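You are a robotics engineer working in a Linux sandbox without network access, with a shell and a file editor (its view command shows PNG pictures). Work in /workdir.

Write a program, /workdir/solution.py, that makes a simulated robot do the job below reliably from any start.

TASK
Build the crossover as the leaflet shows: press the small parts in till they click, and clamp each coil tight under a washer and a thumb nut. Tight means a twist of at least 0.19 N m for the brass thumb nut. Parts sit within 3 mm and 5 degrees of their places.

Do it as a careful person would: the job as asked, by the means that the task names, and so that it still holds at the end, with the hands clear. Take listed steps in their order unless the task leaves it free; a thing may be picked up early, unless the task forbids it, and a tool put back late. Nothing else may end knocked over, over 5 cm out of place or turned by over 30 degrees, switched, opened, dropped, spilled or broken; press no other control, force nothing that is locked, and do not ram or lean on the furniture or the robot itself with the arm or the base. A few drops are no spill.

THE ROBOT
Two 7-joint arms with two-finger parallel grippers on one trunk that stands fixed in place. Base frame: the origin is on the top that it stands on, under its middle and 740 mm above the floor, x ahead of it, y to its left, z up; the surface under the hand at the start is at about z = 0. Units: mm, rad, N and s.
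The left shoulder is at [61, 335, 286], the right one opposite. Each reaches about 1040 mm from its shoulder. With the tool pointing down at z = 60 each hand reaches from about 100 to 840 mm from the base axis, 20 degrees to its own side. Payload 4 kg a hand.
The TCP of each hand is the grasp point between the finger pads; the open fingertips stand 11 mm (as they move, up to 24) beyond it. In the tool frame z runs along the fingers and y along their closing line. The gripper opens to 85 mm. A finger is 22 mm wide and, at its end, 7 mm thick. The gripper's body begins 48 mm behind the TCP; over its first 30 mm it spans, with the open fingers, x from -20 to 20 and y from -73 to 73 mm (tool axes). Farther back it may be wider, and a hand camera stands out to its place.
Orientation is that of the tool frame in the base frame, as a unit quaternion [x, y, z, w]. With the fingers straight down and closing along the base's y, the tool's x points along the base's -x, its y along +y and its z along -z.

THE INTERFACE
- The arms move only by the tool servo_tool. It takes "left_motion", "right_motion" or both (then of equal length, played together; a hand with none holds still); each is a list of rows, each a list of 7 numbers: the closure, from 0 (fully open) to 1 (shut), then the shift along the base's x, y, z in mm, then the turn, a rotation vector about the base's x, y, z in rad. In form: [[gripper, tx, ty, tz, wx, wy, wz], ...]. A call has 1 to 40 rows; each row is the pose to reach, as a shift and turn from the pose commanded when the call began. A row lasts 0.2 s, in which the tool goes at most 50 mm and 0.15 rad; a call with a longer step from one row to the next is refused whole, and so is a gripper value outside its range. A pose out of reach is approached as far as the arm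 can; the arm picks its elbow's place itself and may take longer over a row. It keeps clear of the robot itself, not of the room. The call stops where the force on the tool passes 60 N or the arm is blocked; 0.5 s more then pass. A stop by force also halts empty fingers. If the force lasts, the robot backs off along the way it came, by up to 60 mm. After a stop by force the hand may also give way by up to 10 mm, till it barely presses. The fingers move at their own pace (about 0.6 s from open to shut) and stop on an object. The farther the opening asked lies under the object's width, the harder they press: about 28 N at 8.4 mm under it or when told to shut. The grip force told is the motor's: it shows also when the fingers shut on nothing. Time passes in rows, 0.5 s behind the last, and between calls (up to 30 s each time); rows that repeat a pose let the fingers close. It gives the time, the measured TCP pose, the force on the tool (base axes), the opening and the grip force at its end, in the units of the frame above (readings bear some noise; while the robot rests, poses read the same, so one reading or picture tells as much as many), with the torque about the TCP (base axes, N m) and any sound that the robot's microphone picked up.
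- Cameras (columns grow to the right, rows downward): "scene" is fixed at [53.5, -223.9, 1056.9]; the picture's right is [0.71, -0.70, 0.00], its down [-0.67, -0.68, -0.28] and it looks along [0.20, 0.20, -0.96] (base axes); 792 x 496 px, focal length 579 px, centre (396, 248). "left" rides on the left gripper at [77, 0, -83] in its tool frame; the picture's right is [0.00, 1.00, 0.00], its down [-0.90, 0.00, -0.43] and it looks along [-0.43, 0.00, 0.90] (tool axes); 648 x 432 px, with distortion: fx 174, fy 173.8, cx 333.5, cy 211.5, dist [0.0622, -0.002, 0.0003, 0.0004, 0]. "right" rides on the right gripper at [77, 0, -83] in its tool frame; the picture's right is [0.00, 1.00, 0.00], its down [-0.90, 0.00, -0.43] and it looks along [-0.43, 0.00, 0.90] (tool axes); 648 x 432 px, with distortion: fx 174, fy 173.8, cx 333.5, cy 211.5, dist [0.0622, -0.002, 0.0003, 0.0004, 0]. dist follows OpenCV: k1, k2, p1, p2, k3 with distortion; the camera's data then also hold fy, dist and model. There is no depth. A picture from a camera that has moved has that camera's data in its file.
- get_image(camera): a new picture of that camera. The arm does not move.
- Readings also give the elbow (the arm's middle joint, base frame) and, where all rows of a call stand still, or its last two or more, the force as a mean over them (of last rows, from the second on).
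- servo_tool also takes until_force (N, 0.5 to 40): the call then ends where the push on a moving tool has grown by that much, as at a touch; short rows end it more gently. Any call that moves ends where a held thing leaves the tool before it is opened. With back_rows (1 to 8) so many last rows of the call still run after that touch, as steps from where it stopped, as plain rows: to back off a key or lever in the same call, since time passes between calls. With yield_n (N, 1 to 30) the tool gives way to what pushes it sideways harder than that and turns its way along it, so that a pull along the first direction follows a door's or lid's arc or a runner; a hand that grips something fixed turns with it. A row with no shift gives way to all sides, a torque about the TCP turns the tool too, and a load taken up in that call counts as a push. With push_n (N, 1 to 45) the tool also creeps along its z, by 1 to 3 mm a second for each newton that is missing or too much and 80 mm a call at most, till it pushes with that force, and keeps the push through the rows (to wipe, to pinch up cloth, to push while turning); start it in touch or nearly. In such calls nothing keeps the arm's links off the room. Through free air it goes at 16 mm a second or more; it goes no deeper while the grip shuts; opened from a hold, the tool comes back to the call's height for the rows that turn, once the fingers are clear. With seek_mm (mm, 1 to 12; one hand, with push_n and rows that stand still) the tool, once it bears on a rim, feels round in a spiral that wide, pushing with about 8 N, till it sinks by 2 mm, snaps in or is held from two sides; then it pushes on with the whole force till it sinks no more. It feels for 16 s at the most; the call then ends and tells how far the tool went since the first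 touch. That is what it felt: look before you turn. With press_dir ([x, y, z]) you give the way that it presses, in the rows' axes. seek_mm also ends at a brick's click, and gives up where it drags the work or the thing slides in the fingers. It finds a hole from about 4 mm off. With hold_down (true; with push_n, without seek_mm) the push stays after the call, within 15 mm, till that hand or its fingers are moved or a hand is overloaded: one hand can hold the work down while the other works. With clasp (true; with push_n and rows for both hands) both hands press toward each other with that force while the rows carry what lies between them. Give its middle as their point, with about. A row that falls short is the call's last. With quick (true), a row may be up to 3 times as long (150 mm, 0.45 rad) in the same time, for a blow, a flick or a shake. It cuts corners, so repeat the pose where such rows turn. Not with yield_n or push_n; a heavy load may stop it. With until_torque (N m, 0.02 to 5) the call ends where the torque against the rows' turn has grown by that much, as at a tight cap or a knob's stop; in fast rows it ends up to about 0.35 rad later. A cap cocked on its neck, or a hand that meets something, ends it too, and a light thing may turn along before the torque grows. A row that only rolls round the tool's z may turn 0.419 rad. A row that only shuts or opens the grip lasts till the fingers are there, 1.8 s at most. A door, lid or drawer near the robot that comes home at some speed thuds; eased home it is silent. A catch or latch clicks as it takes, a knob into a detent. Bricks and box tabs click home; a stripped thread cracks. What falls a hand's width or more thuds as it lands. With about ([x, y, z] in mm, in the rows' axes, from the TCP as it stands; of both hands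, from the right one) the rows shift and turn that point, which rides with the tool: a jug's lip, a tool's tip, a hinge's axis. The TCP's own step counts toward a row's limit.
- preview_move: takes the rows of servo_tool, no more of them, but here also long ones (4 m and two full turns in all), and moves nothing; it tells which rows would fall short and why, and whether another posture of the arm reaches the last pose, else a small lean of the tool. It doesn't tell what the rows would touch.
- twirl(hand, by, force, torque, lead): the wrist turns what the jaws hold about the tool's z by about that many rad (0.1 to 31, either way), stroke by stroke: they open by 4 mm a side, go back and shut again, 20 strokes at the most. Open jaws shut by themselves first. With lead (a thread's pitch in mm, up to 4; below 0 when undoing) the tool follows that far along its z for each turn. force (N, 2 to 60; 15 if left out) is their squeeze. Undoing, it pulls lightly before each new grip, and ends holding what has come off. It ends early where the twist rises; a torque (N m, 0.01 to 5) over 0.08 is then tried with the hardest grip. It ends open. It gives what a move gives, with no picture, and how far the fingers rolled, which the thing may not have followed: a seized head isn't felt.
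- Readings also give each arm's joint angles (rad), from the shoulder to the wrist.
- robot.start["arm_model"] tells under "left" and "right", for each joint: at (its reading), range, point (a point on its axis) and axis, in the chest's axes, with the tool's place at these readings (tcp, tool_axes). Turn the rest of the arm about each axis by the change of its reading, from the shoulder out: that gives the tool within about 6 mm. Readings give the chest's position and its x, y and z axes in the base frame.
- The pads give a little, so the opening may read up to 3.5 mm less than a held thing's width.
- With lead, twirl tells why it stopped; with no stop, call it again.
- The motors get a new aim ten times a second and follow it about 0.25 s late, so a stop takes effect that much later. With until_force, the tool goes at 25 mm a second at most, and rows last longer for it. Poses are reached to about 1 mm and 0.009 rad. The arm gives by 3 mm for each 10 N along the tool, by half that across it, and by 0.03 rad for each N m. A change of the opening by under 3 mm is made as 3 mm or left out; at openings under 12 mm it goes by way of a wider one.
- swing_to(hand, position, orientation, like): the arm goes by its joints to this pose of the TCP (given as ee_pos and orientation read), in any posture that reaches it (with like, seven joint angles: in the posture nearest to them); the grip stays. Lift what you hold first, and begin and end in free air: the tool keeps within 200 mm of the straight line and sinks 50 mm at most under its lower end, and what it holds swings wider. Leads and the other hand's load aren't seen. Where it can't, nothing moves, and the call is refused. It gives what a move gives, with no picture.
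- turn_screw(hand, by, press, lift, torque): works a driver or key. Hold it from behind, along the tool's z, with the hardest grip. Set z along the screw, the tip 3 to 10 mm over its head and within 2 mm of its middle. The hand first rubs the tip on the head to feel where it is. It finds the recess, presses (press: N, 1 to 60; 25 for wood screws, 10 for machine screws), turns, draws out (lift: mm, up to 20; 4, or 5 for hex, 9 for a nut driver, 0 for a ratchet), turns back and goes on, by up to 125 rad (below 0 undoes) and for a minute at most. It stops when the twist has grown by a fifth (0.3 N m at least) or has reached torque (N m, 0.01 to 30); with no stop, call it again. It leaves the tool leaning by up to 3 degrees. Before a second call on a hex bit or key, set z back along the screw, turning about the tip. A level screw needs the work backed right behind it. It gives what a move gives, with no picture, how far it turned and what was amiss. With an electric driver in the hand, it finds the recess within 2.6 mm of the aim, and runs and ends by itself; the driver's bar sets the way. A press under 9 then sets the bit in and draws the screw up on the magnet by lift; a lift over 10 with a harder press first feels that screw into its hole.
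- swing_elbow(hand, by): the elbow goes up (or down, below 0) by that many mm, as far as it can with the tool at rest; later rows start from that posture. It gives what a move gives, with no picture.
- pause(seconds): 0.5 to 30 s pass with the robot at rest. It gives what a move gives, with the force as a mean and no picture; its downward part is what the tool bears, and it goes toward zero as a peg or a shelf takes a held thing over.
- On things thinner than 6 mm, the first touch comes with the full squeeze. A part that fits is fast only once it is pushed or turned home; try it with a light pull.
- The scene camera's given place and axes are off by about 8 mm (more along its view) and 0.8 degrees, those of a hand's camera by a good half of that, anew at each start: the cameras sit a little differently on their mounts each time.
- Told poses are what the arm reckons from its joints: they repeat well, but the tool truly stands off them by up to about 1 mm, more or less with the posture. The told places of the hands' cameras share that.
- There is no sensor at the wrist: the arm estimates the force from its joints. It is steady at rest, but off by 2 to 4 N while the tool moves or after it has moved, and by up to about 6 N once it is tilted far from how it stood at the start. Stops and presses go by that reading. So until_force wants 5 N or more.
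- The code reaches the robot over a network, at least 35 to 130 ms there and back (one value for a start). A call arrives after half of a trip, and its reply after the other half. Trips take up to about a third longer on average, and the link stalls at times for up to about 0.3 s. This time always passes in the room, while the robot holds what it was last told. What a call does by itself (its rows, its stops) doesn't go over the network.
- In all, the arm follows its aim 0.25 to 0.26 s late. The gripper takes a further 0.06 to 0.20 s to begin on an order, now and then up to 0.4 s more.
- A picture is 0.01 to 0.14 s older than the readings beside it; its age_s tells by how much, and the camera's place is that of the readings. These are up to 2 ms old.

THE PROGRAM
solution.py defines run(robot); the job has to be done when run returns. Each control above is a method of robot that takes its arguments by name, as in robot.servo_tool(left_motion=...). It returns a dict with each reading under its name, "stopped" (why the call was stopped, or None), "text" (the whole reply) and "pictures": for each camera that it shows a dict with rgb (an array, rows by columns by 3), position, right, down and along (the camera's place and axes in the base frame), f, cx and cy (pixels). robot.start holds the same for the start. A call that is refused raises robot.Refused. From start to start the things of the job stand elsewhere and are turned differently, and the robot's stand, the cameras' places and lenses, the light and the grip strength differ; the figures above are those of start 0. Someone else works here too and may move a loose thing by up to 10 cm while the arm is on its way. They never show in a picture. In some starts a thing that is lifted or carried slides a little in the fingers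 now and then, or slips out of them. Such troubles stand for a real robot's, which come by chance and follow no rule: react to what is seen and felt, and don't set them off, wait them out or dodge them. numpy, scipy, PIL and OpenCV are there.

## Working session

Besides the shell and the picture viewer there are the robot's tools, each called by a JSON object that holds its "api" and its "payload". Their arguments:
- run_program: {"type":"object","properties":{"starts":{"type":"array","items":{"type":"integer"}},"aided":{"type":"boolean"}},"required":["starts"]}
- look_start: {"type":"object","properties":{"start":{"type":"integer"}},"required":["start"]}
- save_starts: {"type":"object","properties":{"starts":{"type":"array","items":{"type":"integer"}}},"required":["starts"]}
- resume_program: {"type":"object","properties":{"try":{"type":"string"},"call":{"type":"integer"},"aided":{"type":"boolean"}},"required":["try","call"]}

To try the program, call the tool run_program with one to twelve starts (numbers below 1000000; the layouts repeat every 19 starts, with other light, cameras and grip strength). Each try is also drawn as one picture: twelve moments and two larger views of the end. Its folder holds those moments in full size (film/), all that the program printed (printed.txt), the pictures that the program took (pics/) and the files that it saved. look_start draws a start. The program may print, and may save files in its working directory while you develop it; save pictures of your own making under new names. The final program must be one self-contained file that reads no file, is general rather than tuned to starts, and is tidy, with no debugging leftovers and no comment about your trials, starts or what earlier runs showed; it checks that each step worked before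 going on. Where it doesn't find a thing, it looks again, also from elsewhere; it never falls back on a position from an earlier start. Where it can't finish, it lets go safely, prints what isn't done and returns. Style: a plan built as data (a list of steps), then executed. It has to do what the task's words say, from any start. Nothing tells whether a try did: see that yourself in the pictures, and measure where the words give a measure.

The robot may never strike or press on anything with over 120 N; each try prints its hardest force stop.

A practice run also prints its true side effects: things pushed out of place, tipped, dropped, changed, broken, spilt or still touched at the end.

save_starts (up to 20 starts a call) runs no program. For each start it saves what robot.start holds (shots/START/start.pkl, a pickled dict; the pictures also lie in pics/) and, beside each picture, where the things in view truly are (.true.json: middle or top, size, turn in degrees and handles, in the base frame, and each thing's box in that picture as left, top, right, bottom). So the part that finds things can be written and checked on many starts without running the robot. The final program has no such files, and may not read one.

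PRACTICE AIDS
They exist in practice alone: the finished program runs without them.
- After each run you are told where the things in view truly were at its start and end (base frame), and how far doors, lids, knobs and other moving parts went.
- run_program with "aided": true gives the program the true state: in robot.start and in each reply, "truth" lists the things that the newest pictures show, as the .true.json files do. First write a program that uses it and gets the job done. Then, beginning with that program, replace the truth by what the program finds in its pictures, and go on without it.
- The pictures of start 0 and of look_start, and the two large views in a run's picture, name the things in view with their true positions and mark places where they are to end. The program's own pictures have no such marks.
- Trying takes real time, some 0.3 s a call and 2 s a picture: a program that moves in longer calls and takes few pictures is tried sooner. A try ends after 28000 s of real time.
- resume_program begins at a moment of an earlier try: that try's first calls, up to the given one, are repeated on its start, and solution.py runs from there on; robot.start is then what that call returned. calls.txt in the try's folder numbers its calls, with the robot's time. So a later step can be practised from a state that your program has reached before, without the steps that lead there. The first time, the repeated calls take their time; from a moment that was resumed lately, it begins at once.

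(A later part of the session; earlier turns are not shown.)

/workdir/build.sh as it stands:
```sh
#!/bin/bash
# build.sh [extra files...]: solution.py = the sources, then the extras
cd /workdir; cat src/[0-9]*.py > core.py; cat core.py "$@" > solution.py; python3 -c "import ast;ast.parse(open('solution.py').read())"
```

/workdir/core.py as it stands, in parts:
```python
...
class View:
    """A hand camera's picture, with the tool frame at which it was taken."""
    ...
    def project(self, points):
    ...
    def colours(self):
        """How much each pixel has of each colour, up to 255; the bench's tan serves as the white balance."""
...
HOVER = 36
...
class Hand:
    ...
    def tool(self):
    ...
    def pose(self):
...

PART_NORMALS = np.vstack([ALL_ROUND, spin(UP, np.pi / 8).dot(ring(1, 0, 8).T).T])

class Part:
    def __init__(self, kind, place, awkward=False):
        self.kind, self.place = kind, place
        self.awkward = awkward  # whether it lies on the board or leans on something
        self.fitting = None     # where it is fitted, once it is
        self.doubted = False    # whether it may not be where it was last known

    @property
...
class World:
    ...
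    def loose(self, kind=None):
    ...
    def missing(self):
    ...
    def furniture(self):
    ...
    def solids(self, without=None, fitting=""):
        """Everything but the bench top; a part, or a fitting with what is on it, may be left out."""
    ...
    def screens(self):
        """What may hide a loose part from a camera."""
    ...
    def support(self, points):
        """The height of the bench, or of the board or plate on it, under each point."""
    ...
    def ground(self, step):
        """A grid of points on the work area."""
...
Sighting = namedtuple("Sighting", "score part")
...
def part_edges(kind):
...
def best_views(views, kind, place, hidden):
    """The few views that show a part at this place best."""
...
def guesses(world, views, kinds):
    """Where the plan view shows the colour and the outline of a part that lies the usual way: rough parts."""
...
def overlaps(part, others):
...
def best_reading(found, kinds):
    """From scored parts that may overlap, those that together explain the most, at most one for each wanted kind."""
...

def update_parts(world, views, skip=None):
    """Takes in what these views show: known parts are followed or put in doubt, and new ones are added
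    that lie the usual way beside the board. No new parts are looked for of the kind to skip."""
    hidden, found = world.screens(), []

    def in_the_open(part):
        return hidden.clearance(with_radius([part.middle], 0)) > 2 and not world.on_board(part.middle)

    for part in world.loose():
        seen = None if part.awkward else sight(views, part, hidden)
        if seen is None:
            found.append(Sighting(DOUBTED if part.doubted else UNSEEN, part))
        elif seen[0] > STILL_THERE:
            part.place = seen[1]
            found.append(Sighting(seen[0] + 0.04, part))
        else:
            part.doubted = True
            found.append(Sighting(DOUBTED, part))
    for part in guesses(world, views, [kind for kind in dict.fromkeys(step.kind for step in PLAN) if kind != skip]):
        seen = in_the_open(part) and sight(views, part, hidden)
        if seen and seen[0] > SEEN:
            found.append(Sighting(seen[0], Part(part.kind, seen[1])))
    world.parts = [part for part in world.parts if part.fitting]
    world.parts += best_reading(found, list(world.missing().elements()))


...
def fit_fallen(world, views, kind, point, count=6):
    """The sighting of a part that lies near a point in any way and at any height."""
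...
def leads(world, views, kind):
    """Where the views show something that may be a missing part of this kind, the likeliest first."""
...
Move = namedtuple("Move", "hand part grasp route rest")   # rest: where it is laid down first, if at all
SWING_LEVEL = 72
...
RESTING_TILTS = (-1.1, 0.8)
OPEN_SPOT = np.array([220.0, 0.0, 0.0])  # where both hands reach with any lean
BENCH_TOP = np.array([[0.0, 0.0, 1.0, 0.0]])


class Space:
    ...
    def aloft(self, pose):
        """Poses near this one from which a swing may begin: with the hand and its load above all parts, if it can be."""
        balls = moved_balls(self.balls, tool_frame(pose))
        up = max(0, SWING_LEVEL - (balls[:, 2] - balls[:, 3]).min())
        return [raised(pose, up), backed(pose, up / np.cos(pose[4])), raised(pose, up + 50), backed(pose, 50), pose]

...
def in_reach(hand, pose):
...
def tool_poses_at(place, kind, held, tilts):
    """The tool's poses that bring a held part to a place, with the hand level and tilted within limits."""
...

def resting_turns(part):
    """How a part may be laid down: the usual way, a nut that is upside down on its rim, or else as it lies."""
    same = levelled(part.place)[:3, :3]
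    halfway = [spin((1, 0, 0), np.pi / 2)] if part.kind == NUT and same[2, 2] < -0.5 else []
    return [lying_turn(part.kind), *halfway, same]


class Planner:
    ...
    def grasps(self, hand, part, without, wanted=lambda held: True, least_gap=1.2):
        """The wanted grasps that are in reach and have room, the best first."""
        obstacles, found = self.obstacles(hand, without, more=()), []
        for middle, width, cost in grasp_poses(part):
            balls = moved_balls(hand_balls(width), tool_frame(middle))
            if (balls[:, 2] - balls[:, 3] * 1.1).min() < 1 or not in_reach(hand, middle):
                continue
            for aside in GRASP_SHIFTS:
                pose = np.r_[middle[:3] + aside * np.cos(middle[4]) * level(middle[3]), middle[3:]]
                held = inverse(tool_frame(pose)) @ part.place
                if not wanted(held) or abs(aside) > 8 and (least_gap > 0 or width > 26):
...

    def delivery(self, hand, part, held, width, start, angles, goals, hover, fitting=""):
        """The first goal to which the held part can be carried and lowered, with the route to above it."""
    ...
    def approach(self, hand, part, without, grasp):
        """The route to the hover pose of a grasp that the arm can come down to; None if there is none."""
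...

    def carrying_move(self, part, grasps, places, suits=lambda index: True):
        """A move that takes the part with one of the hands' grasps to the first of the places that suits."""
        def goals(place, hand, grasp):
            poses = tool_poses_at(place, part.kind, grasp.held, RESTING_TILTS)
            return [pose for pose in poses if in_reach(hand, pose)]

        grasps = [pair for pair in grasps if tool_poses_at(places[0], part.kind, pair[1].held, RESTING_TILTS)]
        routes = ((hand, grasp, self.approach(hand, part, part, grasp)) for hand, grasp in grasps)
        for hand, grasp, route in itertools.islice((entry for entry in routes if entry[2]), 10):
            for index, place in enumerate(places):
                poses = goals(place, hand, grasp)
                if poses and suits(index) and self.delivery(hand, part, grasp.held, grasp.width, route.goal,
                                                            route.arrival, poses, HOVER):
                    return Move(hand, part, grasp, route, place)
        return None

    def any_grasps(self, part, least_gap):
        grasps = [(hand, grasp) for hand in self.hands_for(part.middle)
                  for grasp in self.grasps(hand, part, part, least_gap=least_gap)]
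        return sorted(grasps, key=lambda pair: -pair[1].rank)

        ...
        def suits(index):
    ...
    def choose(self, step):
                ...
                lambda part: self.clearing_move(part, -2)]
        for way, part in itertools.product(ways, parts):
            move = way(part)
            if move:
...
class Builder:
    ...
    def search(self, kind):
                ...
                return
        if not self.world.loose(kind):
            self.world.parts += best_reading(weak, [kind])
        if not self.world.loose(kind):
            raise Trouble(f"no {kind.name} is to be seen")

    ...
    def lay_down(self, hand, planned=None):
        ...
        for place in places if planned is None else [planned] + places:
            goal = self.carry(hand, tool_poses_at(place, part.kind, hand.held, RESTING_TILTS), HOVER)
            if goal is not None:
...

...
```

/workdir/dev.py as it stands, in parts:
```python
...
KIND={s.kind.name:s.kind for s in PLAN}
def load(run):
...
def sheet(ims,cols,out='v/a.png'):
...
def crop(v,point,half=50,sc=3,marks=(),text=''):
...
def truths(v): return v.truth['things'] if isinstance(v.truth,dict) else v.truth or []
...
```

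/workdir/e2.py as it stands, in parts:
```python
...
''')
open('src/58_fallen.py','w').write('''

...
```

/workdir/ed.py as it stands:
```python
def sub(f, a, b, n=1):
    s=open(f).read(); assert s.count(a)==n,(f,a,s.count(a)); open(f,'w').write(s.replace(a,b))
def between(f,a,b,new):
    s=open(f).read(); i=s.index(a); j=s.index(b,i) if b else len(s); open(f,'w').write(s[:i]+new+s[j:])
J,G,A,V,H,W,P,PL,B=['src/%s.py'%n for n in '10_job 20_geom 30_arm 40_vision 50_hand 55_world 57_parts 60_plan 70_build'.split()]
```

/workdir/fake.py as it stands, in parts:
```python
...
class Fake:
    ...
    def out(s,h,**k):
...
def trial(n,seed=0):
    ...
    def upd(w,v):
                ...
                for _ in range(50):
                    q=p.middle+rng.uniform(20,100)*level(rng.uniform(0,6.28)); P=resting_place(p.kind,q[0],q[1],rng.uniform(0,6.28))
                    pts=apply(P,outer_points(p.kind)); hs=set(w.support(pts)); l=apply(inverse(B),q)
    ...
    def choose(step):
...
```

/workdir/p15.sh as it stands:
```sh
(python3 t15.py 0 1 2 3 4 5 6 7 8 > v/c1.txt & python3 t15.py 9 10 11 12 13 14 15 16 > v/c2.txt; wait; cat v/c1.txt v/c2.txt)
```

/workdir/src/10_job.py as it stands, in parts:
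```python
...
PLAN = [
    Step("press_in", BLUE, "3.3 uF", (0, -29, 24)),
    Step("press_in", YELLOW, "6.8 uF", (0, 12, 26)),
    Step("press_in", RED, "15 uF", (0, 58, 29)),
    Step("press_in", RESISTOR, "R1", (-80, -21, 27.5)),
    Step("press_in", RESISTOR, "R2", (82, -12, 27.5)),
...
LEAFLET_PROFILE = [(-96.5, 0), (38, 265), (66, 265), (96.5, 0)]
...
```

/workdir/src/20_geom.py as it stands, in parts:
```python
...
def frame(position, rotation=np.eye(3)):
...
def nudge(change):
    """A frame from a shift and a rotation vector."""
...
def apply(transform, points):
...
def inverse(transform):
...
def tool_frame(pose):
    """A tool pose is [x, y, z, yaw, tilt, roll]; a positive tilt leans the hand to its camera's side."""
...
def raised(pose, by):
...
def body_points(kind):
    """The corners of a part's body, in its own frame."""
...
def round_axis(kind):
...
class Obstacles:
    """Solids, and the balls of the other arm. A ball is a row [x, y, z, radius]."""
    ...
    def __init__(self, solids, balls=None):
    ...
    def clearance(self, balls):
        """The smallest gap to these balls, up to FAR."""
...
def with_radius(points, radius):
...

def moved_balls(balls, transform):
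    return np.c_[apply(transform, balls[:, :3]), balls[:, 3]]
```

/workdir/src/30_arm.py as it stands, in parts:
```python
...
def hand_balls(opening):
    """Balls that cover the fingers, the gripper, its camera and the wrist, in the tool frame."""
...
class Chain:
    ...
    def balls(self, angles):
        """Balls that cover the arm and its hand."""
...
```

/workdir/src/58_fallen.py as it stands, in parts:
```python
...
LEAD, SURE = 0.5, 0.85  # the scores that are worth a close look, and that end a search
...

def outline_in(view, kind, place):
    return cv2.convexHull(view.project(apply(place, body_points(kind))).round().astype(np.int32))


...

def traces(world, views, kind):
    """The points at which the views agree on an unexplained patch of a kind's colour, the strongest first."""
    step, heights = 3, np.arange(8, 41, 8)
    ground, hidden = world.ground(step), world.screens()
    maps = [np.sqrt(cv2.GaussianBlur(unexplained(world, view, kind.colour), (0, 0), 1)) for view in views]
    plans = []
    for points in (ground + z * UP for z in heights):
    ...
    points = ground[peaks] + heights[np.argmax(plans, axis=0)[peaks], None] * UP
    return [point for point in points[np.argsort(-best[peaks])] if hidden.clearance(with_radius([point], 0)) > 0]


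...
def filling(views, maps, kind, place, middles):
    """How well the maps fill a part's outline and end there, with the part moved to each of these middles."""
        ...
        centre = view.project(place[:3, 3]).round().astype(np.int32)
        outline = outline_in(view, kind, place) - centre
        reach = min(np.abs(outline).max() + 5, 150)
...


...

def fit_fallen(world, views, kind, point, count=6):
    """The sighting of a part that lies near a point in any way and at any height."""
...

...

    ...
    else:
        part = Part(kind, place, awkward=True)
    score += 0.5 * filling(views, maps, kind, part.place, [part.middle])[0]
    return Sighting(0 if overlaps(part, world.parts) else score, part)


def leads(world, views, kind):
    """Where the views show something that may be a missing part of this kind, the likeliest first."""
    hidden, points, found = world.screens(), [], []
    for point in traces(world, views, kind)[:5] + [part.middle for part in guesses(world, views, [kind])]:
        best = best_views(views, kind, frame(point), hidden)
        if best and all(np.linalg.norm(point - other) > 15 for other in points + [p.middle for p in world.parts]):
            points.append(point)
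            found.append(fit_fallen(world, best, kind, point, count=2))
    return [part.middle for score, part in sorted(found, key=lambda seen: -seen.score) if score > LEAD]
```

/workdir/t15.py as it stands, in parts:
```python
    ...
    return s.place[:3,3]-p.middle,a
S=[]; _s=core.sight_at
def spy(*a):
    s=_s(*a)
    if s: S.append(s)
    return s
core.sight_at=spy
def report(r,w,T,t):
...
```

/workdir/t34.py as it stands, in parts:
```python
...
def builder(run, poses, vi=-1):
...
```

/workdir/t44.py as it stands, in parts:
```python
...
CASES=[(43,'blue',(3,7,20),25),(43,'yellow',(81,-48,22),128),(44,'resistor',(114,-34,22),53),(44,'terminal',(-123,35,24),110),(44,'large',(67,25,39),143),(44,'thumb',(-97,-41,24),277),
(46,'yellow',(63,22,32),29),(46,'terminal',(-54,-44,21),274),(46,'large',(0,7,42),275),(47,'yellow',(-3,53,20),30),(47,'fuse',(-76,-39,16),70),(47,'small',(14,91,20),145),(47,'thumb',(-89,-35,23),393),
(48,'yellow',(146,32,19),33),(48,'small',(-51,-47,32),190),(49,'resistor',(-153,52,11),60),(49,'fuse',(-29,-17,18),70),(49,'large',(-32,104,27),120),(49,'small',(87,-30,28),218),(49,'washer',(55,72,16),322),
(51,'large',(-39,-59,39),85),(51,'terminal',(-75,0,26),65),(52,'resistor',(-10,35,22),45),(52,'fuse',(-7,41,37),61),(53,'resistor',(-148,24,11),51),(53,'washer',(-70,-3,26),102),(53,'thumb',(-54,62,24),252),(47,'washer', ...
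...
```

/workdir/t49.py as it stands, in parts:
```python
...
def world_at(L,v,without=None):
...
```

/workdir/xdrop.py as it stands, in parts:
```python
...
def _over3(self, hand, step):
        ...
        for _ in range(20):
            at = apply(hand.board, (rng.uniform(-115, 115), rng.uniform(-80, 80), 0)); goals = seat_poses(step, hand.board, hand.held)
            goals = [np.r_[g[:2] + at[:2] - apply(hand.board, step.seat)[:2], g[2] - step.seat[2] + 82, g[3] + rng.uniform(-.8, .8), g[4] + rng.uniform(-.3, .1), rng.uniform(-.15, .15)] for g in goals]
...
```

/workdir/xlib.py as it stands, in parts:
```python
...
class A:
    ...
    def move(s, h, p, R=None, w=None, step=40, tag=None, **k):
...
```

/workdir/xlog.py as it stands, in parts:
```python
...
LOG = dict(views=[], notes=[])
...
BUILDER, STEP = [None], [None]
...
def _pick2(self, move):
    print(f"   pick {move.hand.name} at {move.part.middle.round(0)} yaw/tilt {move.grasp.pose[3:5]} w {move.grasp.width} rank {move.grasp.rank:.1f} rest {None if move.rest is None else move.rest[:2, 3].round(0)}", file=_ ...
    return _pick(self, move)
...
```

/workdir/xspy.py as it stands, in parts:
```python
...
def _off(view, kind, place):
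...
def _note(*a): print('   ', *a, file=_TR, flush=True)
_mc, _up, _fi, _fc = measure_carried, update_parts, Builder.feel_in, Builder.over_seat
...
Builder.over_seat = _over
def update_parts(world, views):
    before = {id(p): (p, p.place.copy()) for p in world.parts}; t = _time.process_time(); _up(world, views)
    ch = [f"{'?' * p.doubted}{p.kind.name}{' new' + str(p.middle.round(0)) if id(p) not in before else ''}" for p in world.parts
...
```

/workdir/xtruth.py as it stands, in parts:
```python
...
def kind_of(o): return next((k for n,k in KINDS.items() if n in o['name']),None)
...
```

```bash
cd /workdir && cat > e3.py <<'EOF'
from ed import *
sub(P,'''            part.place = seen[1]
''','''            part.place, part.doubted = seen[1], False
''')
sub(B,'''        if not self.world.loose(kind):
            self.world.parts += best_reading(weak, [kind])
''','''        self.world.parts += best_reading(weak, [kind] * self.world.missing()[kind])
''')
sub(PL,'''        for way, part in itertools.product(ways, parts):
''','''        for way, part in sorted(itertools.product(ways, parts), key=lambda pair: not pair[1].awkward):
''')
sub('t15.py','''S=[]; _s=core.sight_at
def spy(*a):
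    s=_s(*a)
    if s: S.append(s)
    return s
core.sight_at=spy''','''S=[]; _s=core.sight; SS=namedtuple('SS','score kind place')
def spy(*a):
    s=_s(*a)
    if s: S.append(SS(s[0],a[1].kind,s[1]))
    return s
core.sight=spy''')
EOF
python3 e3.py && ./build.sh && export OPENBLAS_NUM_THREADS=1 && bash p15.sh 2>&1 | cut -c1-200
```

```text
022_start2 14 75 3.6s min 0.55 med [0.71 0.76 0.08 0.44] ghosts small  0.07 [  77. -492.   10.] large  0.05 [  72. -492.   13.]
  MB 255
022_start3 14 79 3.4s min 0.59 med [0.7  0.53 0.13 0.49] ghosts fuse 0.10 [-159. -506.    7.] large  0.08 [-449. -105.   14.]
   resistor 0.67 rival 0.68 ('fuse', array([0., 0., 1.])) d [ 0.19 -0.48  0.  ] a 0 at [ 390.31 -309.94    6.5 ]
023_start4 14 71 3.4s min 0.49 med [0.67 0.55 0.06 0.42] ghosts resist 0.43 [  63. -445.    7.] resist 0.28 [  65. -444.    7.]
   fuse 0.49 rival 0.16 ('resistor', array([0., 1., 0.])) d [-0.11  0.36  0.  ] a 3 at [ 186. -264.    6.]
022_start5 14 63 2.9s min 0.52 med [0.75 0.93 0.21 0.43] ghosts resist 0.18 [  66. -443.    6.] fuse 0.16 [  54. -446.    6.]
023_start6 14 61 3.9s min 0.50 med [0.71 0.45 0.09 0.41] ghosts fuse 0.33 [  65. -440.    6.] resist 0.18 [  77. -453.    7.]
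023_start7 14 82 4.6s min 0.52 med [0.67 0.47 0.1  0.42] ghosts fuse 0.32 [  65. -442.    6.] resist 0.23 [ 79. 145.   6.]
   resistor 0.58 rival 0.77 ('fuse', array([0., 0., 1.])) d [-0.63 -0.09  0.  ] a 2 at [  80.   -130.14    6.5 ]
022_start8 14 66 3.7s min 0.50 med [0.72 0.7  0.22 0.45] ghosts large  0.19 [201. 347.  13.] small  0.15 [191. 335.  10.]
   resistor 0.74 rival 0.72 ('fuse', array([0., 0., 1.])) d [-0.38 -0.12  0.  ] a 1 at [ 175.05 -147.37    6.5 ]
   fuse 0.50 rival 0.18 ('washer', array([0., 0., 1.])) d [ 0.13 -0.11  0.  ] a 8 at [233.  17.   6.]
023_start9 14 86 4.1s min 0.54 med [0.72 0.86 0.12 0.43] ghosts resist 0.17 [-144. -526.    6.] fuse 0.12 [-143. -521.    6.]
   thumb nut 0.58 rival 0.57 ('washer', array([0., 0., 1.])) d [ 1.28 -0.25  0.  ] a 0 at [471.  419.    7.5]
023_start10 14 74 3.9s min 0.54 med [0.71 0.53 0.05 0.47] ghosts fuse 0.25 [-160. -446.    6.] resist 0.24 [ 74. 134.   7.]
   resistor 0.55 rival 0.72 ('fuse', array([0., 0., 1.])) d [ 0.47 -0.68  0.  ] a 2 at [ 353.32 -416.03    6.5 ]
023_start11 14 85 3.4s min 0.54 med [0.77 0.9  0.21 0.45] ghosts small  0.12 [323. -80.  23.] small  0.10 [324. -65.  23.]
  MB 251
023_start12 14 63 3.0s min 0.51 med [0.73 0.74 0.12 0.4 ] ghosts
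   small coil 0.65 rival 0.16 ('large coil', array([0., 0., 1.])) d [-2.89  3.03  0.  ] a 0 at [-106.  108.   10.]
023_start13 14 84 3.6s min 0.41 med [0.67 1.46 0.21 0.35] ghosts resist 0.19 [ 76. 157.   7.] resist 0.17 [ 79. 157.   7.]
   resistor 0.58 rival 0.70 ('fuse', array([0., 0., 1.])) d [-0.81 -0.    0.  ] a 0 at [467.04  83.44   6.5 ]
   fuse 0.41 rival 0.12 ('resistor', array([0., 1., 0.])) d [-1.57 -0.49  0.  ] a 0 at [ 194. -362.    6.]
023_start14 14 51 2.9s min 0.56 med [0.76 0.4  0.12 0.45] ghosts large  0.13 [318.  94.  25.] large  0.06 [ 103. -487.   13.]
022_start15 14 76 4.1s min 0.53 med [0.71 0.51 0.05 0.44] ghosts resist 0.30 [111. 154.   6.] resist 0.26 [111. 154.   6.]
   red capacitor 0.53 rival 0.00 ('',) d [-2.28 -0.04 -7.  ] a 21 at [ 285. -298.   20.]
023_start16 14 88 4.3s min 0.52 med [0.68 0.65 0.07 0.4 ] ghosts resist 0.23 [ 46. 155.   7.] resist 0.19 [ 46. 155.   7.]
   thumb nut 0.62 rival 0.72 ('washer', array([0., 0., 1.])) d [ 0.87 -0.32  0.  ] a 0 at [126.  265.    7.5]
023_start17 14 90 4.2s min 0.52 med [0.67 0.72 0.2  0.44] ghosts fuse 0.37 [ 115. -455.    8.] resist 0.32 [ 115. -454.    8.]
   resistor 0.79 rival 0.73 ('fuse', array([0., 0., 1.])) d [-0.13 -0.73  0.  ] a 0 at [ 410.37 -103.95    6.5 ]
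   resistor 0.71 rival 0.78 ('fuse', array([0., 0., 1.])) d [ 0.54 -0.45  0.  ] a 1 at [ 385.12 -312.61    6.5 ]
023_start18 14 73 3.9s min 0.47 med [0.6  0.72 0.25 0.32] ghosts resist 0.25 [  70. -480.    7.] fuse 0.16 [  72. -476.    6.]
   resistor 0.49 rival 0.64 ('fuse', array([0., 0., 1.])) d [0.07 0.66 0.  ] a 1 at [ 111.56 -158.68    6.5 ]
   fuse 0.47 rival 0.18 ('washer', array([0., 0., 1.])) d [-0.17  0.9   0.  ] a 2 at [219. -79.   6.]
   small coil 0.49 rival 0.12 ('large coil', array([0., 0., 1.])) d [0.53 0.1  0.  ] a 0 at [287. 200.  10.]
   thumb nut 0.48 rival 0.22 ('yellow capacitor', array([0., 0., 1.])) d [-0.35  0.34  0.  ] a 0 at [203.  -35.    7.5]
```

```bash
cd /workdir && cat > t52.py <<'EOF'
from dev import *
from t44 import CASES
from t49 import world_at
import time
cache={}
for s,n,p,vi in CASES[int(sys.argv[1])::2]:
    if s not in cache: cache={s:load(f'030_start{s}')}
    L,vs=cache[s]; P=apply(L['cal']['left'][1],p); kind=next(k for k in KIND.values() if n in k.name)
    def there(v): return any(kind_of(o)==kind and np.linalg.norm(o['centre']-P)<3 for o in truths(v))
    V=[v for v in vs[vi:] if there(v) and v.caller=='look_over' and v.step<=vs[vi].step+1][:25]
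    if not V: continue
    V=sorted(V,key=lambda v:np.linalg.norm(v.eye-P)); U=[]
    for v in V:
        if all(np.linalg.norm(v.eye-u.eye)>30 for u in U): U.append(v)
    U=U[:5]
    w=world_at(L,V[-1]); w.parts=[q for q in w.parts if q.fitting or q.kind!=kind]
    t=time.time(); pts=leads(w,U,kind); t1=time.time()-t; out=[]
    for x in pts[:3]:
        sc,q=fit_fallen(w,best_views(U,kind,frame(x),w.screens()) or U,kind,x); c=apply(q.place,[0,0,-4 if kind.pitch else 0])
        out.append(f"{'*' if np.linalg.norm(c-P)<8 else apply(inverse(w.board),c).round()}{sc:.2f}{'a'*int(q.awkward)}")
    print(s,n,len(U),f'{t1:.0f}s {time.time()-t:.0f}s',len(pts),out,flush=True)
EOF
export OPENBLAS_NUM_THREADS=1; (python3 t52.py 0 > v/c1.txt 2>&1 & python3 t52.py 1 > v/c2.txt 2>&1; wait; cat v/c1.txt v/c2.txt)
```

```text
43 blue 5 1s 1s 1 ['*1.17a']
44 resistor 5 14s 20s 4 ['[ 93. 137.   1.]0.55', '[ 41. 147.   3.]0.48a', '[114. -33.  13.]0.00a']
44 large 5 5s 7s 7 ['*0.80a', '*0.80a', '[286. -82.  44.]0.52a']
46 yellow 4 1s 2s 1 ['*1.27a']
46 large 5 4s 6s 6 ['[204. -81.  34.]0.81a', '*0.97a', '[297.  79.  40.]0.69a']
47 fuse 5 3s 6s 7 ['[108. 165.   4.]0.66', '[ 98. 165.   4.]0.65', '[197. 167.   4.]0.46']
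47 thumb 5 2s 3s 1 ['[11. 28. 29.]0.59a']
48 small 5 3s 4s 2 ['[-49. -48.  48.]0.46a', '[204.  97.  21.]0.52a']
49 fuse 5 3s 4s 12 ['*0.89a', '[195. 140.   5.]0.87a', '[107. 151.  -1.]0.86a']
49 small 5 3s 4s 2 ['[ -2. 151.  14.]0.75a', '*0.67a']
51 large 5 3s 4s 8 ['[119. 155.  40.]0.83a', '[273. -78.  37.]0.79a', '*0.72a']
52 resistor 2 6s 8s 8 ['*0.89a', '*0.88a', '[-107.  148.   44.]0.86a']
53 resistor 4 7s 12s 3 ['*1.10a', '[156. 162.  13.]0.42a', '[-116.  157.    8.]0.70a']
53 thumb 2 1s 2s 3 ['[48. 80. 38.]0.58a', '[15. 33. 13.]0.50a', '[47. 81. 52.]0.61a']
43 yellow 4 1s 1s 1 ['*1.13a']
44 terminal 5 4s 4s 1 ['*1.24a']
44 thumb 5 3s 3s 1 ['*0.75a']
46 terminal 5 4s 6s 3 ['*0.92a', '[-30. 135.  23.]0.34a', '[-189.  150.    6.]0.19']
47 yellow 4 1s 2s 1 ['*1.13a']
47 small 5 4s 5s 5 ['[296.  83.  39.]0.69a', '*0.69a', '[207. 101.  24.]0.50a']
48 yellow 5 1s 2s 1 ['*1.15']
49 resistor 5 11s 15s 6 ['*1.48a', '[-77. 155.   8.]0.78a', '[-14. 156.  20.]0.77a']
49 large 5 4s 5s 7 ['*0.93a', '[204. -78.  37.]0.67a', '[274. -80.  33.]0.66a']
49 washer 4 2s 3s 6 ['*1.07a', '*1.07a', '[145. 140.   7.]0.74a']
51 terminal 5 5s 10s 3 ['*1.06a', '[-80. -63.  24.]0.72a', '[ 54. 176.   9.]0.43a']
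52 fuse 5 3s 4s 10 ['[-91. 158.  19.]0.77a', '[104. 164.   6.]0.79', '[-100.  164.    6.]0.79']
53 washer 5 2s 3s 8 ['*1.10a', '*1.07a', '[-182. -180.    4.]1.03']
47 washer 5 2s 3s 7 ['[-47. 149.  40.]0.90a', '*0.78a', '*0.79a']
```

```bash
cd /workdir && cat > e3.py <<'EOF'
from ed import *
F='src/58_fallen.py'
sub(W,'''    def __init__(self, kind, place, awkward=False):
        self.kind, self.place = kind, place
        self.awkward = awkward  # whether it lies on the board or leans on something
        self.fitting = None     # where it is fitted, once it is
        self.doubted = False    # whether it may not be where it was last known
''','''    def __init__(self, kind, place, awkward=False, doubted=False):
        self.kind, self.place = kind, place
        self.awkward = awkward  # whether it lies on the board or leans on something
        self.doubted = doubted  # whether it has to be looked for before it is taken
        self.fitting = None     # where it is fitted, once it is
''')
sub(P,'''            found.append(Sighting(seen[0], Part(part.kind, seen[1])))
''','''            leans = np.ptp(world.support(apply(seen[1], 0.8 * body_points(part.kind)))) > 0
            found.append(Sighting(seen[0], Part(part.kind, seen[1], awkward=leans, doubted=leans)))
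''')
between(F,'def outline_in','def traces','''def outline_of(view, points):
    return cv2.convexHull(view.project(points).round().astype(np.int32))


def unexplained(world, view, colour):
    """A view's map of a colour, without the hand, the leaflet's foot and the known parts that may show it."""
    foot, top = np.array(LEAFLET_PROFILE[:2])
    strip = [(x, *point) for x in (-27, 27) for point in (foot, foot + 0.3 * (top - foot))]
    known = [apply(world.leaflet @ frame((x, 0, 0)), strip) for x in range(-189, 190, 54)]
    known += [apply(part.place, body_points(part.kind)) for part in world.parts
              if part.kind.colour == colour or colour in ("coil", "orange", "white", "brass")]
    values = view.colours[colour] * view.open_mask
    for points in known:
        cv2.fillConvexPoly(values, outline_of(view, points), 0)
    return values.astype(np.float32) / 255


''')
sub(F,'''    ground, hidden = world.ground(step), world.screens()
    maps = [np.sqrt(cv2.GaussianBlur(unexplained(world, view, kind.colour), (0, 0), 1)) for view in views]
''','''    ground, colour = world.ground(step), "orange" if kind.colour == "coil" else kind.colour
    maps = [np.sqrt(cv2.GaussianBlur(unexplained(world, view, colour), (0, 0), 1)) for view in views]
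''')
sub(F,'''    return [point for point in points[np.argsort(-best[peaks])] if hidden.clearance(with_radius([point], 0)) > 0]
''','''    return list(points[np.argsort(-best[peaks])])
''')
sub(F,'outline_in(view, kind, place) - centre','outline_of(view, apply(place, body_points(kind))) - centre')
sub(F,'''def fit_fallen(''','''def can_lie(world, part):
    """Whether a part would rest on something there, and not be inside the furniture or another part."""
    edges = with_radius(apply(part.place, part_edges(part.kind)[:, 0]), 0)
    return (Obstacles(world.solids() + [BENCH_TOP]).clearance(edges) < 7 and not overlaps(part, world.parts)
            and Obstacles(world.furniture() + [BENCH_TOP]).clearance(with_radius([part.middle], 0)) > 2)


def fit_fallen(''')
sub(F,'Sighting(0 if overlaps(part, world.parts) else score, part)','Sighting(score * can_lie(world, part), part)')
between(F,'def leads',None,'''def leads(world, views, kind):
    """Where the views show something that may be a missing part of this kind, the likeliest first."""
    hidden, points = world.screens(), []
    for source in (traces(world, views, kind), [part.middle for part in guesses(world, views, [kind])]):
        fresh = (point for point in source if best_views(views, kind, frame(point), hidden)
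                 and all(np.linalg.norm(point - other) > 18 for other in points + [p.middle for p in world.parts]))
        points.extend(itertools.islice(fresh, 7))
    found = [fit_fallen(world, best_views(views, kind, frame(point), hidden), kind, point, 2) for point in points]
    return [part.middle for score, part in sorted(found, key=lambda seen: -seen.score) if score > LEAD]
''')
sub(PL,'BENCH_TOP = np.array([[0.0, 0.0, 1.0, 0.0]])\n','')
sub(W,'PART_NORMALS =','BENCH_TOP = np.array([[0.0, 0.0, 1.0, 0.0]])\nPART_NORMALS =')
EOF
python3 e3.py && ./build.sh && export OPENBLAS_NUM_THREADS=1; (python3 t52.py 0 > v/c1.txt 2>&1 & python3 t52.py 1 > v/c2.txt 2>&1; wait; cat v/c1.txt v/c2.txt)
```

```text
43 blue 5 1s 1s 1 ['*1.17a']
44 resistor 5 12s 13s 1 ['[114. -33.  13.]0.00a']
44 large 5 2s 3s 2 ['*0.80a', '[198.  84.  22.]0.52a']
46 yellow 4 1s 1s 1 ['*1.27a']
46 large 5 2s 4s 5 ['*0.97a', '[297.  79.  40.]0.69a', '[306.  42.  24.]0.45a']
47 fuse 5 3s 4s 2 ['*0.71a', '[-118.  -36.   16.]0.52a']
47 thumb 5 1s 2s 1 ['[11. 28. 29.]0.59a']
48 small 5 2s 3s 2 ['*0.57a', '[204.  97.  21.]0.52a']
49 fuse 5 3s 4s 2 ['*0.89a', '[ 78. -24.  18.]0.59a']
49 small 5 2s 4s 2 ['*0.67a', '[-19. 104.  18.]0.38a']
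51 large 5 2s 3s 5 ['[273. -78.  37.]0.79a', '*0.72a', '[297.  79.  40.]0.68a']
52 resistor 2 6s 8s 3 ['*0.89a', '[-112.  -15.   19.]0.00a', '[-36. -20.  33.]0.49a']
53 resistor 4 9s 10s 1 ['*1.10a']
53 thumb 2 2s 2s 2 ['[48. 80. 38.]0.00a', '[15. 33. 13.]0.00a']
43 yellow 4 1s 1s 1 ['*1.13a']
44 terminal 5 3s 4s 1 ['*1.24a']
44 thumb 5 2s 3s 1 ['*0.75a']
46 terminal 5 4s 5s 1 ['*0.92a']
47 yellow 4 1s 1s 1 ['*1.13a']
47 small 5 2s 3s 4 ['[296.  83.  39.]0.69a', '*0.69a', '*0.69a']
48 yellow 5 1s 1s 1 ['*1.15']
49 resistor 5 10s 12s 1 ['*1.48a']
49 large 5 2s 4s 7 ['*0.91a', '*0.93a', '[204. -78.  37.]0.67a']
49 washer 4 2s 3s 4 ['*1.07a', '*1.07a', '[-33. -17.  23.]0.68a']
51 terminal 5 5s 8s 3 ['*1.07a', '[  72. -182.   25.]0.00a', '[-80. -63.  24.]0.72a']
52 fuse 5 3s 3s 0 []
53 washer 5 3s 3s 6 ['*1.10a', '*1.07a', '[-182. -180.    4.]1.03']
47 washer 5 2s 3s 4 ['*0.78a', '*0.79a', '[-115.   -6.   22.]0.69a']
```

```bash
cd /workdir && cat > t53.py <<'EOF'
from dev import *
L,vs=load('030_start51'); B=L['cal']['left'][1]; ims=[]
for p in [(273,-78,37),(297,79,40)]:
    P=apply(B,p); v=min([v for v in vs[85:] if v.caller=='look_over'],key=lambda v:np.linalg.norm(v.eye-P))
    ims.append(crop(v,P,110,2,[(P[None],(0,0,255))],text=str(p)))
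    w=View.__new__(View); w.__dict__.update(v.__dict__); w.rgb=np.dstack([v.colours['orange'],v.colours['coil'],v.colours['white']]); ims.append(crop(w,P,110,2))
sheet(ims,4)
EOF
python3 t53.py
```

```text
(no output)
```

View /workdir/v/a.png

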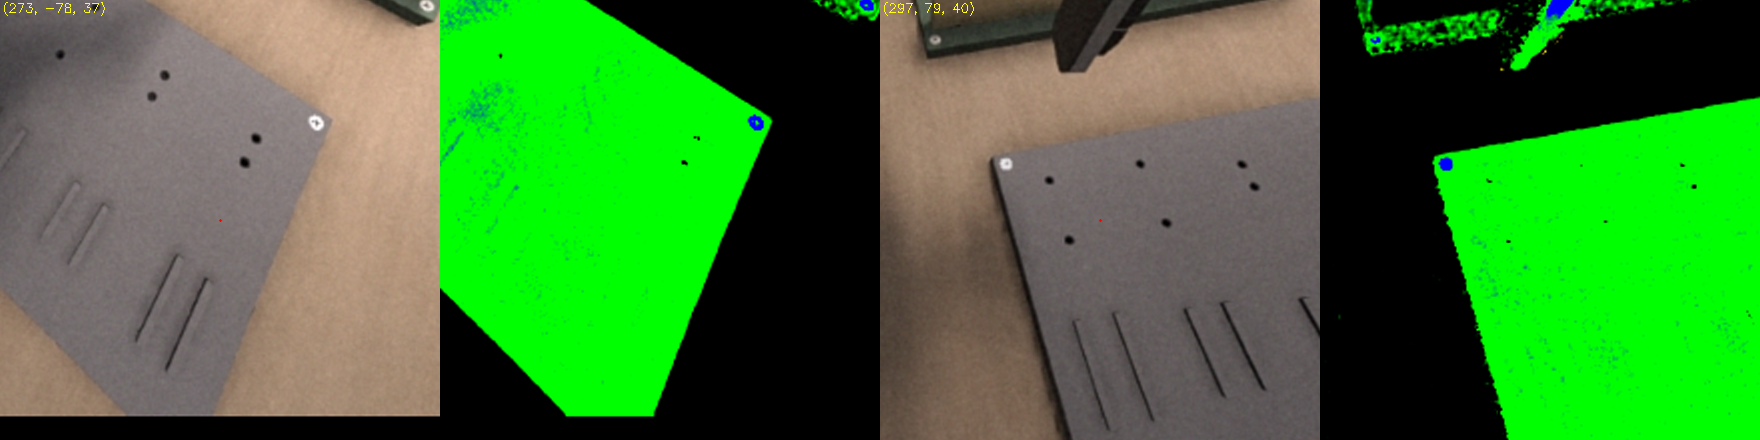

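```bash
cd /workdir && cat > e3.py <<'EOF'
from ed import *
F='src/58_fallen.py'
sub(F,'''    score += 0.5 * filling(views, maps, kind, part.place, [part.middle])[0]
''','''    score += 0.5 * filling(views, maps, kind, part.place, [part.middle])[0]
    if kind.colour == "coil":  # its dark faces are like much else, its copper isn't
        copper = [unexplained(world, view, "orange") for view in views]
        score += 3 * min(filling(views, copper, kind, part.place, [part.middle])[0], 0.15) - 0.3
''')
EOF
python3 e3.py; sed -i 's/P=resting_place(p.kind,q\[0\],q\[1\],rng.uniform(0,6.28))/P=frame((q[0],q[1],np.abs(lying_turn(p.kind)[2])@p.kind.size\/2),spin(UP,rng.uniform(0,6.28))@lying_turn(p.kind))/' fake.py; ./build.sh
cat > t54.py <<'EOF'
from t34 import *
import time
res=pickle.load(open(f'v/f{sys.argv[1]}.pkl','rb'))[1]
for s,n,p,vi,pl in res:
    kind=next(k for k in KIND.values() if n in k.name)
    b,h=builder(f'030_start{s}',([],85),vi); w=b.world
    if np.linalg.norm(apply(pl,[0,0,-4 if kind.pitch else 0])-apply(w.board,p))>8: continue
    step=next(t for t in PLAN if t.kind==kind and not any(q.fitting==t.fitting and q.kind==kind for q in w.parts))
    w.parts=[q for q in w.parts if q.fitting or q.kind!=kind]
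    pl=min((pl@nudge(np.r_[0,0,0,a*round_axis(kind)]) for a in np.arange(0,np.pi,.02)),key=lambda t:abs(t[2,1]))
    part=Part(kind,pl,awkward=True); w.parts.append(part); out=[]
    for _ in range(5):
        t=time.time(); m=b.planner.choose(step)
        if m is None: out.append(f'NONE[{time.time()-t:.0f}s]'); break
        out.append(f"{m.hand.name[0]} w{m.grasp.width} t{m.grasp.pose[4]:.1f} gap{m.grasp.gap:.1f} {'seat' if m.rest is None else m.rest[2,:3].round().astype(int)}[{time.time()-t:.0f}s]")
        if m.rest is None: break
        part.place,part.awkward=m.rest,False
    print(s,n,p,pl[2,:3].round(1),' | '.join(out),flush=True)
EOF
export OPENBLAS_NUM_THREADS=1; (timeout 550 python3 t54.py 0 > v/c1.txt 2>&1 & timeout 550 python3 t54.py 1 > v/c2.txt 2>&1; wait; cat v/c1.txt v/c2.txt)
```

```text
43 blue (3, 7, 20) [-0.  0. -1.] l w30 t0.8 gap1.1 [0 0 1][7s] | l w16 t0.0 gap7.0 seat[0s]
43 yellow (81, -48, 22) [-0.1  0.   1. ] r w38 t-0.3 gap3.6 [0 0 1][2s] | r w20 t0.0 gap7.0 seat[0s]
44 terminal (-123, 35, 24) [-0. -0.  1.] l w15 t0.3 gap5.3 [0 0 1][134s] | l w15 t0.0 gap7.0 seat[0s]
46 terminal (-54, -44, 21) [-0.2 -0.3  0.9] l w27 t-0.8 gap3.9 [0 1 0][167s] | l w27 t-0.9 gap7.0 seat[0s]
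47 yellow (-3, 53, 20) [0. 0. 1.] l w38 t-0.3 gap0.1 [0 0 1][7s] | l w20 t0.0 gap7.0 seat[0s]
47 small (14, 91, 20) [-0.8  0.   0.5] l w42 t0.0 gap5.3 [0 0 1][4s] | l w42 t0.0 gap7.0 seat[0s]
48 yellow (146, 32, 19) [-1. -0. -0.] l w20 t0.0 gap7.0 [-1  0  0][24s] | l w20 t0.0 gap7.0 [-1  0  0][25s] | l w20 t0.0 gap7.0 [-1  0  0][26s] | l w20 t0.0 gap7.0 [-1  0  0][25s] | l w20 t0.0 gap7.0 [-1  0  0][23s]
```

```bash
cd /workdir && cat > e3.py <<'EOF'
from ed import *
sub(PL,'''def resting_turns(part):''','''def resting_poses(place, kind, held, width):
    """The tool's poses that lay a held part at a place, or let it fall the last bit where the hand can't go so low."""
    poses = tool_poses_at(place, kind, held, RESTING_TILTS)
    lifts = [2 - lowest_point(hand_balls(width + 8), pose) for pose in poses]
    return [raised(pose, max(lift, 0)) for pose, lift in zip(poses, lifts) if lift < 7]


def resting_turns(part):''')
sub(G,'''def moved_balls(balls, transform):
    return np.c_[apply(transform, balls[:, :3]), balls[:, 3]]
''','''def moved_balls(balls, transform):
    return np.c_[apply(transform, balls[:, :3]), balls[:, 3]]


def lowest_point(balls, pose):
    """The height of the lowest of some balls in the tool frame, at a pose of the tool."""
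    return (apply(tool_frame(pose), balls[:, :3])[:, 2] - balls[:, 3]).min()
''')
sub(PL,'''        balls = moved_balls(self.balls, tool_frame(pose))
        up = max(0, SWING_LEVEL - (balls[:, 2] - balls[:, 3]).min())
''','''        up = max(0, SWING_LEVEL - lowest_point(self.balls, pose))
''')
sub(PL,'''            balls = moved_balls(hand_balls(width), tool_frame(middle))
            if (balls[:, 2] - balls[:, 3] * 1.1).min() < 1 or not in_reach(hand, middle):
''','''            if lowest_point(hand_balls(width) * (1, 1, 1, 1.1), middle) < 1 or not in_reach(hand, middle):
''')
between(PL,'    def carrying_move','    def any_grasps','''    def carrying_move(self, part, grasps, places, suits=lambda index: True):
        """A move that takes the part with one of the hands' grasps to the first of the places that suits."""
        def targets(hand, grasp):
            for index, place in enumerate(places):
                goals = [pose for pose in resting_poses(place, part.kind, grasp.held, grasp.width)
                         if in_reach(hand, pose)]
                if goals and suits(index):
                    yield place, goals

        grasps = [(hand, grasp) for hand, grasp in grasps
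                  if places and resting_poses(places[0], part.kind, grasp.held, grasp.width)]
        routes = ((hand, grasp, self.approach(hand, part, part, grasp)) for hand, grasp in grasps)
        for hand, grasp, route in itertools.islice((entry for entry in routes if entry[2]), 10):
            for place, goals in itertools.islice(targets(hand, grasp), 25):
                if self.delivery(hand, part, grasp.held, grasp.width, route.goal, route.arrival, goals, HOVER):
                    return Move(hand, part, grasp, route, place)
        return None

''')
sub(B,'tool_poses_at(place, part.kind, hand.held, RESTING_TILTS), HOVER)','resting_poses(place, part.kind, hand.held, hand.opening), HOVER)')
sub('t54.py',"    kind=next(k","    if len(sys.argv)>2 and f'{s}{n}' not in sys.argv: continue\n    kind=next(k")
EOF
python3 e3.py; ./build.sh; export OPENBLAS_NUM_THREADS=1; (timeout 300 python3 -m cProfile -s cumtime t54.py 1 46terminal 48yellow 2>&1 | head -40 | cut -c1-200 > v/c1.txt & timeout 300 python3 t54.py 0 > v/c2.txt 2>&1; wait; cat v/c1.txt v/c2.txt)
```

```text
46 terminal (-54, -44, 21) [-0.2 -0.3  0.9] l w27 t-0.6 gap5.3 [0 1 0][3s] | l w27 t-0.9 gap7.0 seat[0s]
48 yellow (146, 32, 19) [-1. -0. -0.] l w20 t0.6 gap7.0 [0 0 1][2s] | r w20 t0.0 gap7.0 seat[0s]
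         2752118 function calls (2735738 primitive calls) in 11.932 seconds

   Ordered by: cumulative time

   ncalls  tottime  percall  cumtime  percall filename:lineno(function)
    513/1    0.004    0.000   11.933   11.933 {built-in method builtins.exec}
        1    0.013    0.013   11.933   11.933 t54.py:1(<module>)
        2    0.000    0.000    6.899    3.449 t34.py:4(builder)
        2    0.026    0.013    6.874    3.437 dev.py:7(load)
      805    6.155    0.008    6.155    0.008 {imread}
        4    0.000    0.000    4.594    1.149 core.py:1603(choose)
        2    0.000    0.000    4.427    2.214 core.py:1607(<lambda>)
        2    0.000    0.000    4.427    2.213 core.py:1582(resting_move)
       11    0.016    0.001    4.059    0.369 core.py:1491(grasps)
        2    0.000    0.000    3.828    1.914 core.py:1577(any_grasps)
     3940    0.003    0.000    3.609    0.001 {built-in method builtins.max}
     3845    0.003    0.000    3.599    0.001 core.py:1502(<genexpr>)
     3076    0.016    0.000    3.596    0.001 core.py:1423(grasp_gap)
    12767    0.016    0.000    3.518    0.000 core.py:1308(gap)
    14233    1.689    0.000    3.142    0.000 core.py:267(clearance)
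       71    0.002    0.000    1.089    0.015 __init__.py:1(<module>)
    28064    0.957    0.000    0.957    0.000 {method 'reduceat' of 'numpy.ufunc' objects}
      805    0.636    0.001    0.636    0.001 {built-in method numpy.ascontiguousarray}
        2    0.000    0.000    0.558    0.279 core.py:1559(carrying_move)
        7    0.000    0.000    0.509    0.073 core.py:1537(direct_move)
    16962    0.077    0.000    0.465    0.000 core.py:145(tool_frame)
    630/1    0.002    0.000    0.416    0.416 <frozen importlib._bootstrap>:1349(_find_and_load)
    628/1    0.002    0.000    0.416    0.416 <frozen importlib._bootstrap>:1304(_find_and_load_unlocked)
    601/1    0.001    0.000    0.416    0.416 <frozen importlib._bootstrap>:911(_load_unlocked)
    491/1    0.001    0.000    0.416    0.416 <frozen importlib._bootstrap_external>:1017(exec_module)
   1477/3    0.002    0.000    0.416    0.139 <frozen importlib._bootstrap>:480(_call_with_frames_removed)
        1    0.000    0.000    0.413    0.413 t34.py:1(<module>)
        1    0.000    0.000    0.411    0.411 dev.py:1(<module>)
    30881    0.257    0.000    0.366    0.000 _index_tricks_impl.py:344(__getitem__)
       18    0.000    0.000    0.359    0.020 core.py:1362(route)
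        7    0.000    0.000    0.349    0.050 core.py:1561(targets)
        5    0.000    0.000    0.343    0.069 core.py:1586(suits)
    52034    0.081    0.000    0.335    0.000 core.py:86(spin)
43 blue (3, 7, 20) [-0.  0. -1.] l w30 t0.8 gap1.1 [0 0 1][6s] | l w16 t0.0 gap7.0 seat[0s]
44 resistor (114, -34, 22) [-0.  -0.1 -1. ] l w48 t0.8 gap4.0 [0 1 0][12s] | r w48 t-0.9 gap7.0 seat[0s]
44 large (67, 25, 39) [-0.8  0.   0.6] l w54 t0.0 gap1.4 [0 0 1][2s] | l w54 t0.0 gap7.0 seat[0s]
46 yellow (63, 22, 32) [-1.  0.  0.] r w20 t0.6 gap7.0 [0 0 1][3s] | r w20 t0.0 gap7.0 seat[0s]
46 large (0, 7, 42) [-0.2  0.   1. ] l w54 t0.0 gap7.0 [0 0 1][3s] | l w54 t0.0 gap7.0 seat[0s]
48 small (-51, -47, 32) [ 1. -0.  0.] r w20 t-0.3 gap5.3 [1 0 0][5s] | r w42 t0.6 gap7.0 [0 0 1][3s] | l w42 t0.0 gap7.0 seat[0s]
49 fuse (-29, -17, 18) [-0.1 -0.   1. ] l w12 t0.0 gap2.5 [0 0 1][2s] | l w12 t0.0 gap7.0 seat[0s]
51 large (-39, -59, 39) [-1.  0. -0.] l w26 t0.0 gap7.0 [-1  0  0][5s] | l w54 t0.6 gap7.0 [0 0 1][1s] | l w54 t0.0 gap7.0 seat[0s]
52 resistor (-10, 35, 22) [-0.  -0.4  0.9] l w48 t0.6 gap2.4 [0 1 0][3s] | r w48 t-0.9 gap7.0 seat[0s]
53 resistor (-148, 24, 11) [-0.2  0.2  1. ] r w48 t0.3 gap7.0 [0 1 0][6s] | r w48 t-0.9 gap7.0 seat[0s]
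53 thumb (-54, 62, 24) [-0.8 -0.   0.6] r w26 t0.0 gap1.5 [0 0 1][2s] | l w26 t0.0 gap7.0 seat[0s]
```

```bash
cd /workdir && cat > e3.py <<'EOF'
from ed import *
sub('xspy.py','''def update_parts(world, views):
    before = {id(p): (p, p.place.copy()) for p in world.parts}; t = _time.process_time(); _up(world, views)''','''def update_parts(world, views, skip=None):
    before = {id(p): (p, p.place.copy()) for p in world.parts}; t = _time.process_time(); _up(world, views, skip)''')
open('xspy.py','a').write('''
_ff, _ld = fit_fallen, leads
LOG['fits'] = []
def fit_fallen(world, views, kind, point, count=6):
    t = _time.process_time(); r = _ff(world, views, kind, point, count); B = inverse(world.board)
    LOG['fits'].append(dict(views=[v.index - 1 for v in views], kind=kind.name, point=point, count=count, score=r.score, place=r.part.place, awkward=r.part.awkward, step=STEP[0],
                            parts=[(p.kind.name, p.place.copy(), p.fitting) for p in world.parts]))
    if count == 6: _note('INSPECT', kind.name, len(views), f'{r.score:.2f}', 'awk' * int(r.part.awkward), apply(B, r.part.middle).round(), r.part.place[2, :3].round(1), _off(views[0], kind, r.part.place), f'{_time.process_time() - t:.0f}s')
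    return r
def leads(world, views, kind):
    t = _time.process_time(); r = _ld(world, views, kind); _note('LEADS', kind.name, [apply(inverse(world.board), p).round().tolist() for p in r], f'{_time.process_time() - t:.0f}s'); return r
''')
sub('xlog.py',"rank {move.grasp.rank:.1f} rest","gap {move.grasp.gap:.1f} rank {move.grasp.rank:.1f} rest")
sub('xdrop.py',"rng.uniform(-115, 115), rng.uniform(-80, 80)","rng.uniform(-135, 135), rng.uniform(-90, 90)")
EOF
python3 e3.py; ./build.sh; export OPENBLAS_NUM_THREADS=1; timeout 300 python3 t54.py 1 2>&1
```

```text
43 yellow (81, -48, 22) [-0.1  0.   1. ] r w38 t-0.3 gap3.6 [0 0 1][2s] | r w20 t0.0 gap7.0 seat[0s]
44 terminal (-123, 35, 24) [-0. -0.  1.] r w27 t-1.0 gap4.8 [0 1 0][1s] | l w27 t-0.9 gap7.0 seat[0s]
46 terminal (-54, -44, 21) [-0.2 -0.3  0.9] l w27 t-0.6 gap5.3 [0 1 0][2s] | l w27 t-0.9 gap7.0 seat[0s]
47 yellow (-3, 53, 20) [0. 0. 1.] l w38 t-0.3 gap0.1 [0 0 1][6s] | l w20 t0.0 gap7.0 seat[0s]
47 small (14, 91, 20) [-0.8  0.   0.5] l w42 t0.0 gap5.3 [0 0 1][3s] | l w42 t0.0 gap7.0 seat[0s]
48 yellow (146, 32, 19) [-1. -0. -0.] l w20 t0.6 gap7.0 [0 0 1][1s] | r w20 t0.0 gap7.0 seat[0s]
49 resistor (-153, 52, 11) [-0.  -0.1 -1. ] r w48 t0.3 gap4.9 [ 0  0 -1][3s] | r w48 t-1.0 gap6.1 [0 1 0][22s] | r w48 t0.0 gap7.0 [0 1 0][0s] | r w48 t-0.9 gap7.0 seat[0s]
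49 large (-32, 104, 27) [-1.  0.  0.] r w26 t0.0 gap5.1 [-1  0  0][1s] | l w54 t0.6 gap7.0 [0 0 1][1s] | r w54 t0.0 gap7.0 seat[0s]
49 washer (55, 72, 16) [ 0.1 -0.   1. ] r w28 t-0.3 gap4.3 [0 0 1][5s] | l w28 t0.0 gap7.0 seat[0s]
51 terminal (-75, 0, 26) [-1. -0.  0.] l w26 t0.6 gap-0.1 [0 1 0][7s] | l w27 t0.0 gap7.0 [0 1 0][1s] | l w27 t-0.9 gap7.0 seat[0s]
53 washer (-70, -3, 26) [-1.   0.   0.2] l w8 t-0.9 gap3.5 [-1  0  0][6s] | r w8 t0.0 gap7.0 [-1  0  0][1s] | r w8 t0.0 gap7.0 [-1  0  0][1s] | r w8 t0.0 gap7.0 [-1  0  0][1s] | r w8 t0.0 gap7.0 [-1  0  0][1s]
47 washer (11, 26, 30) [ 0.3 -0.   1. ] l w28 t-0.3 gap6.1 [0 0 1][9s] | l w28 t0.0 gap7.0 seat[0s]
```

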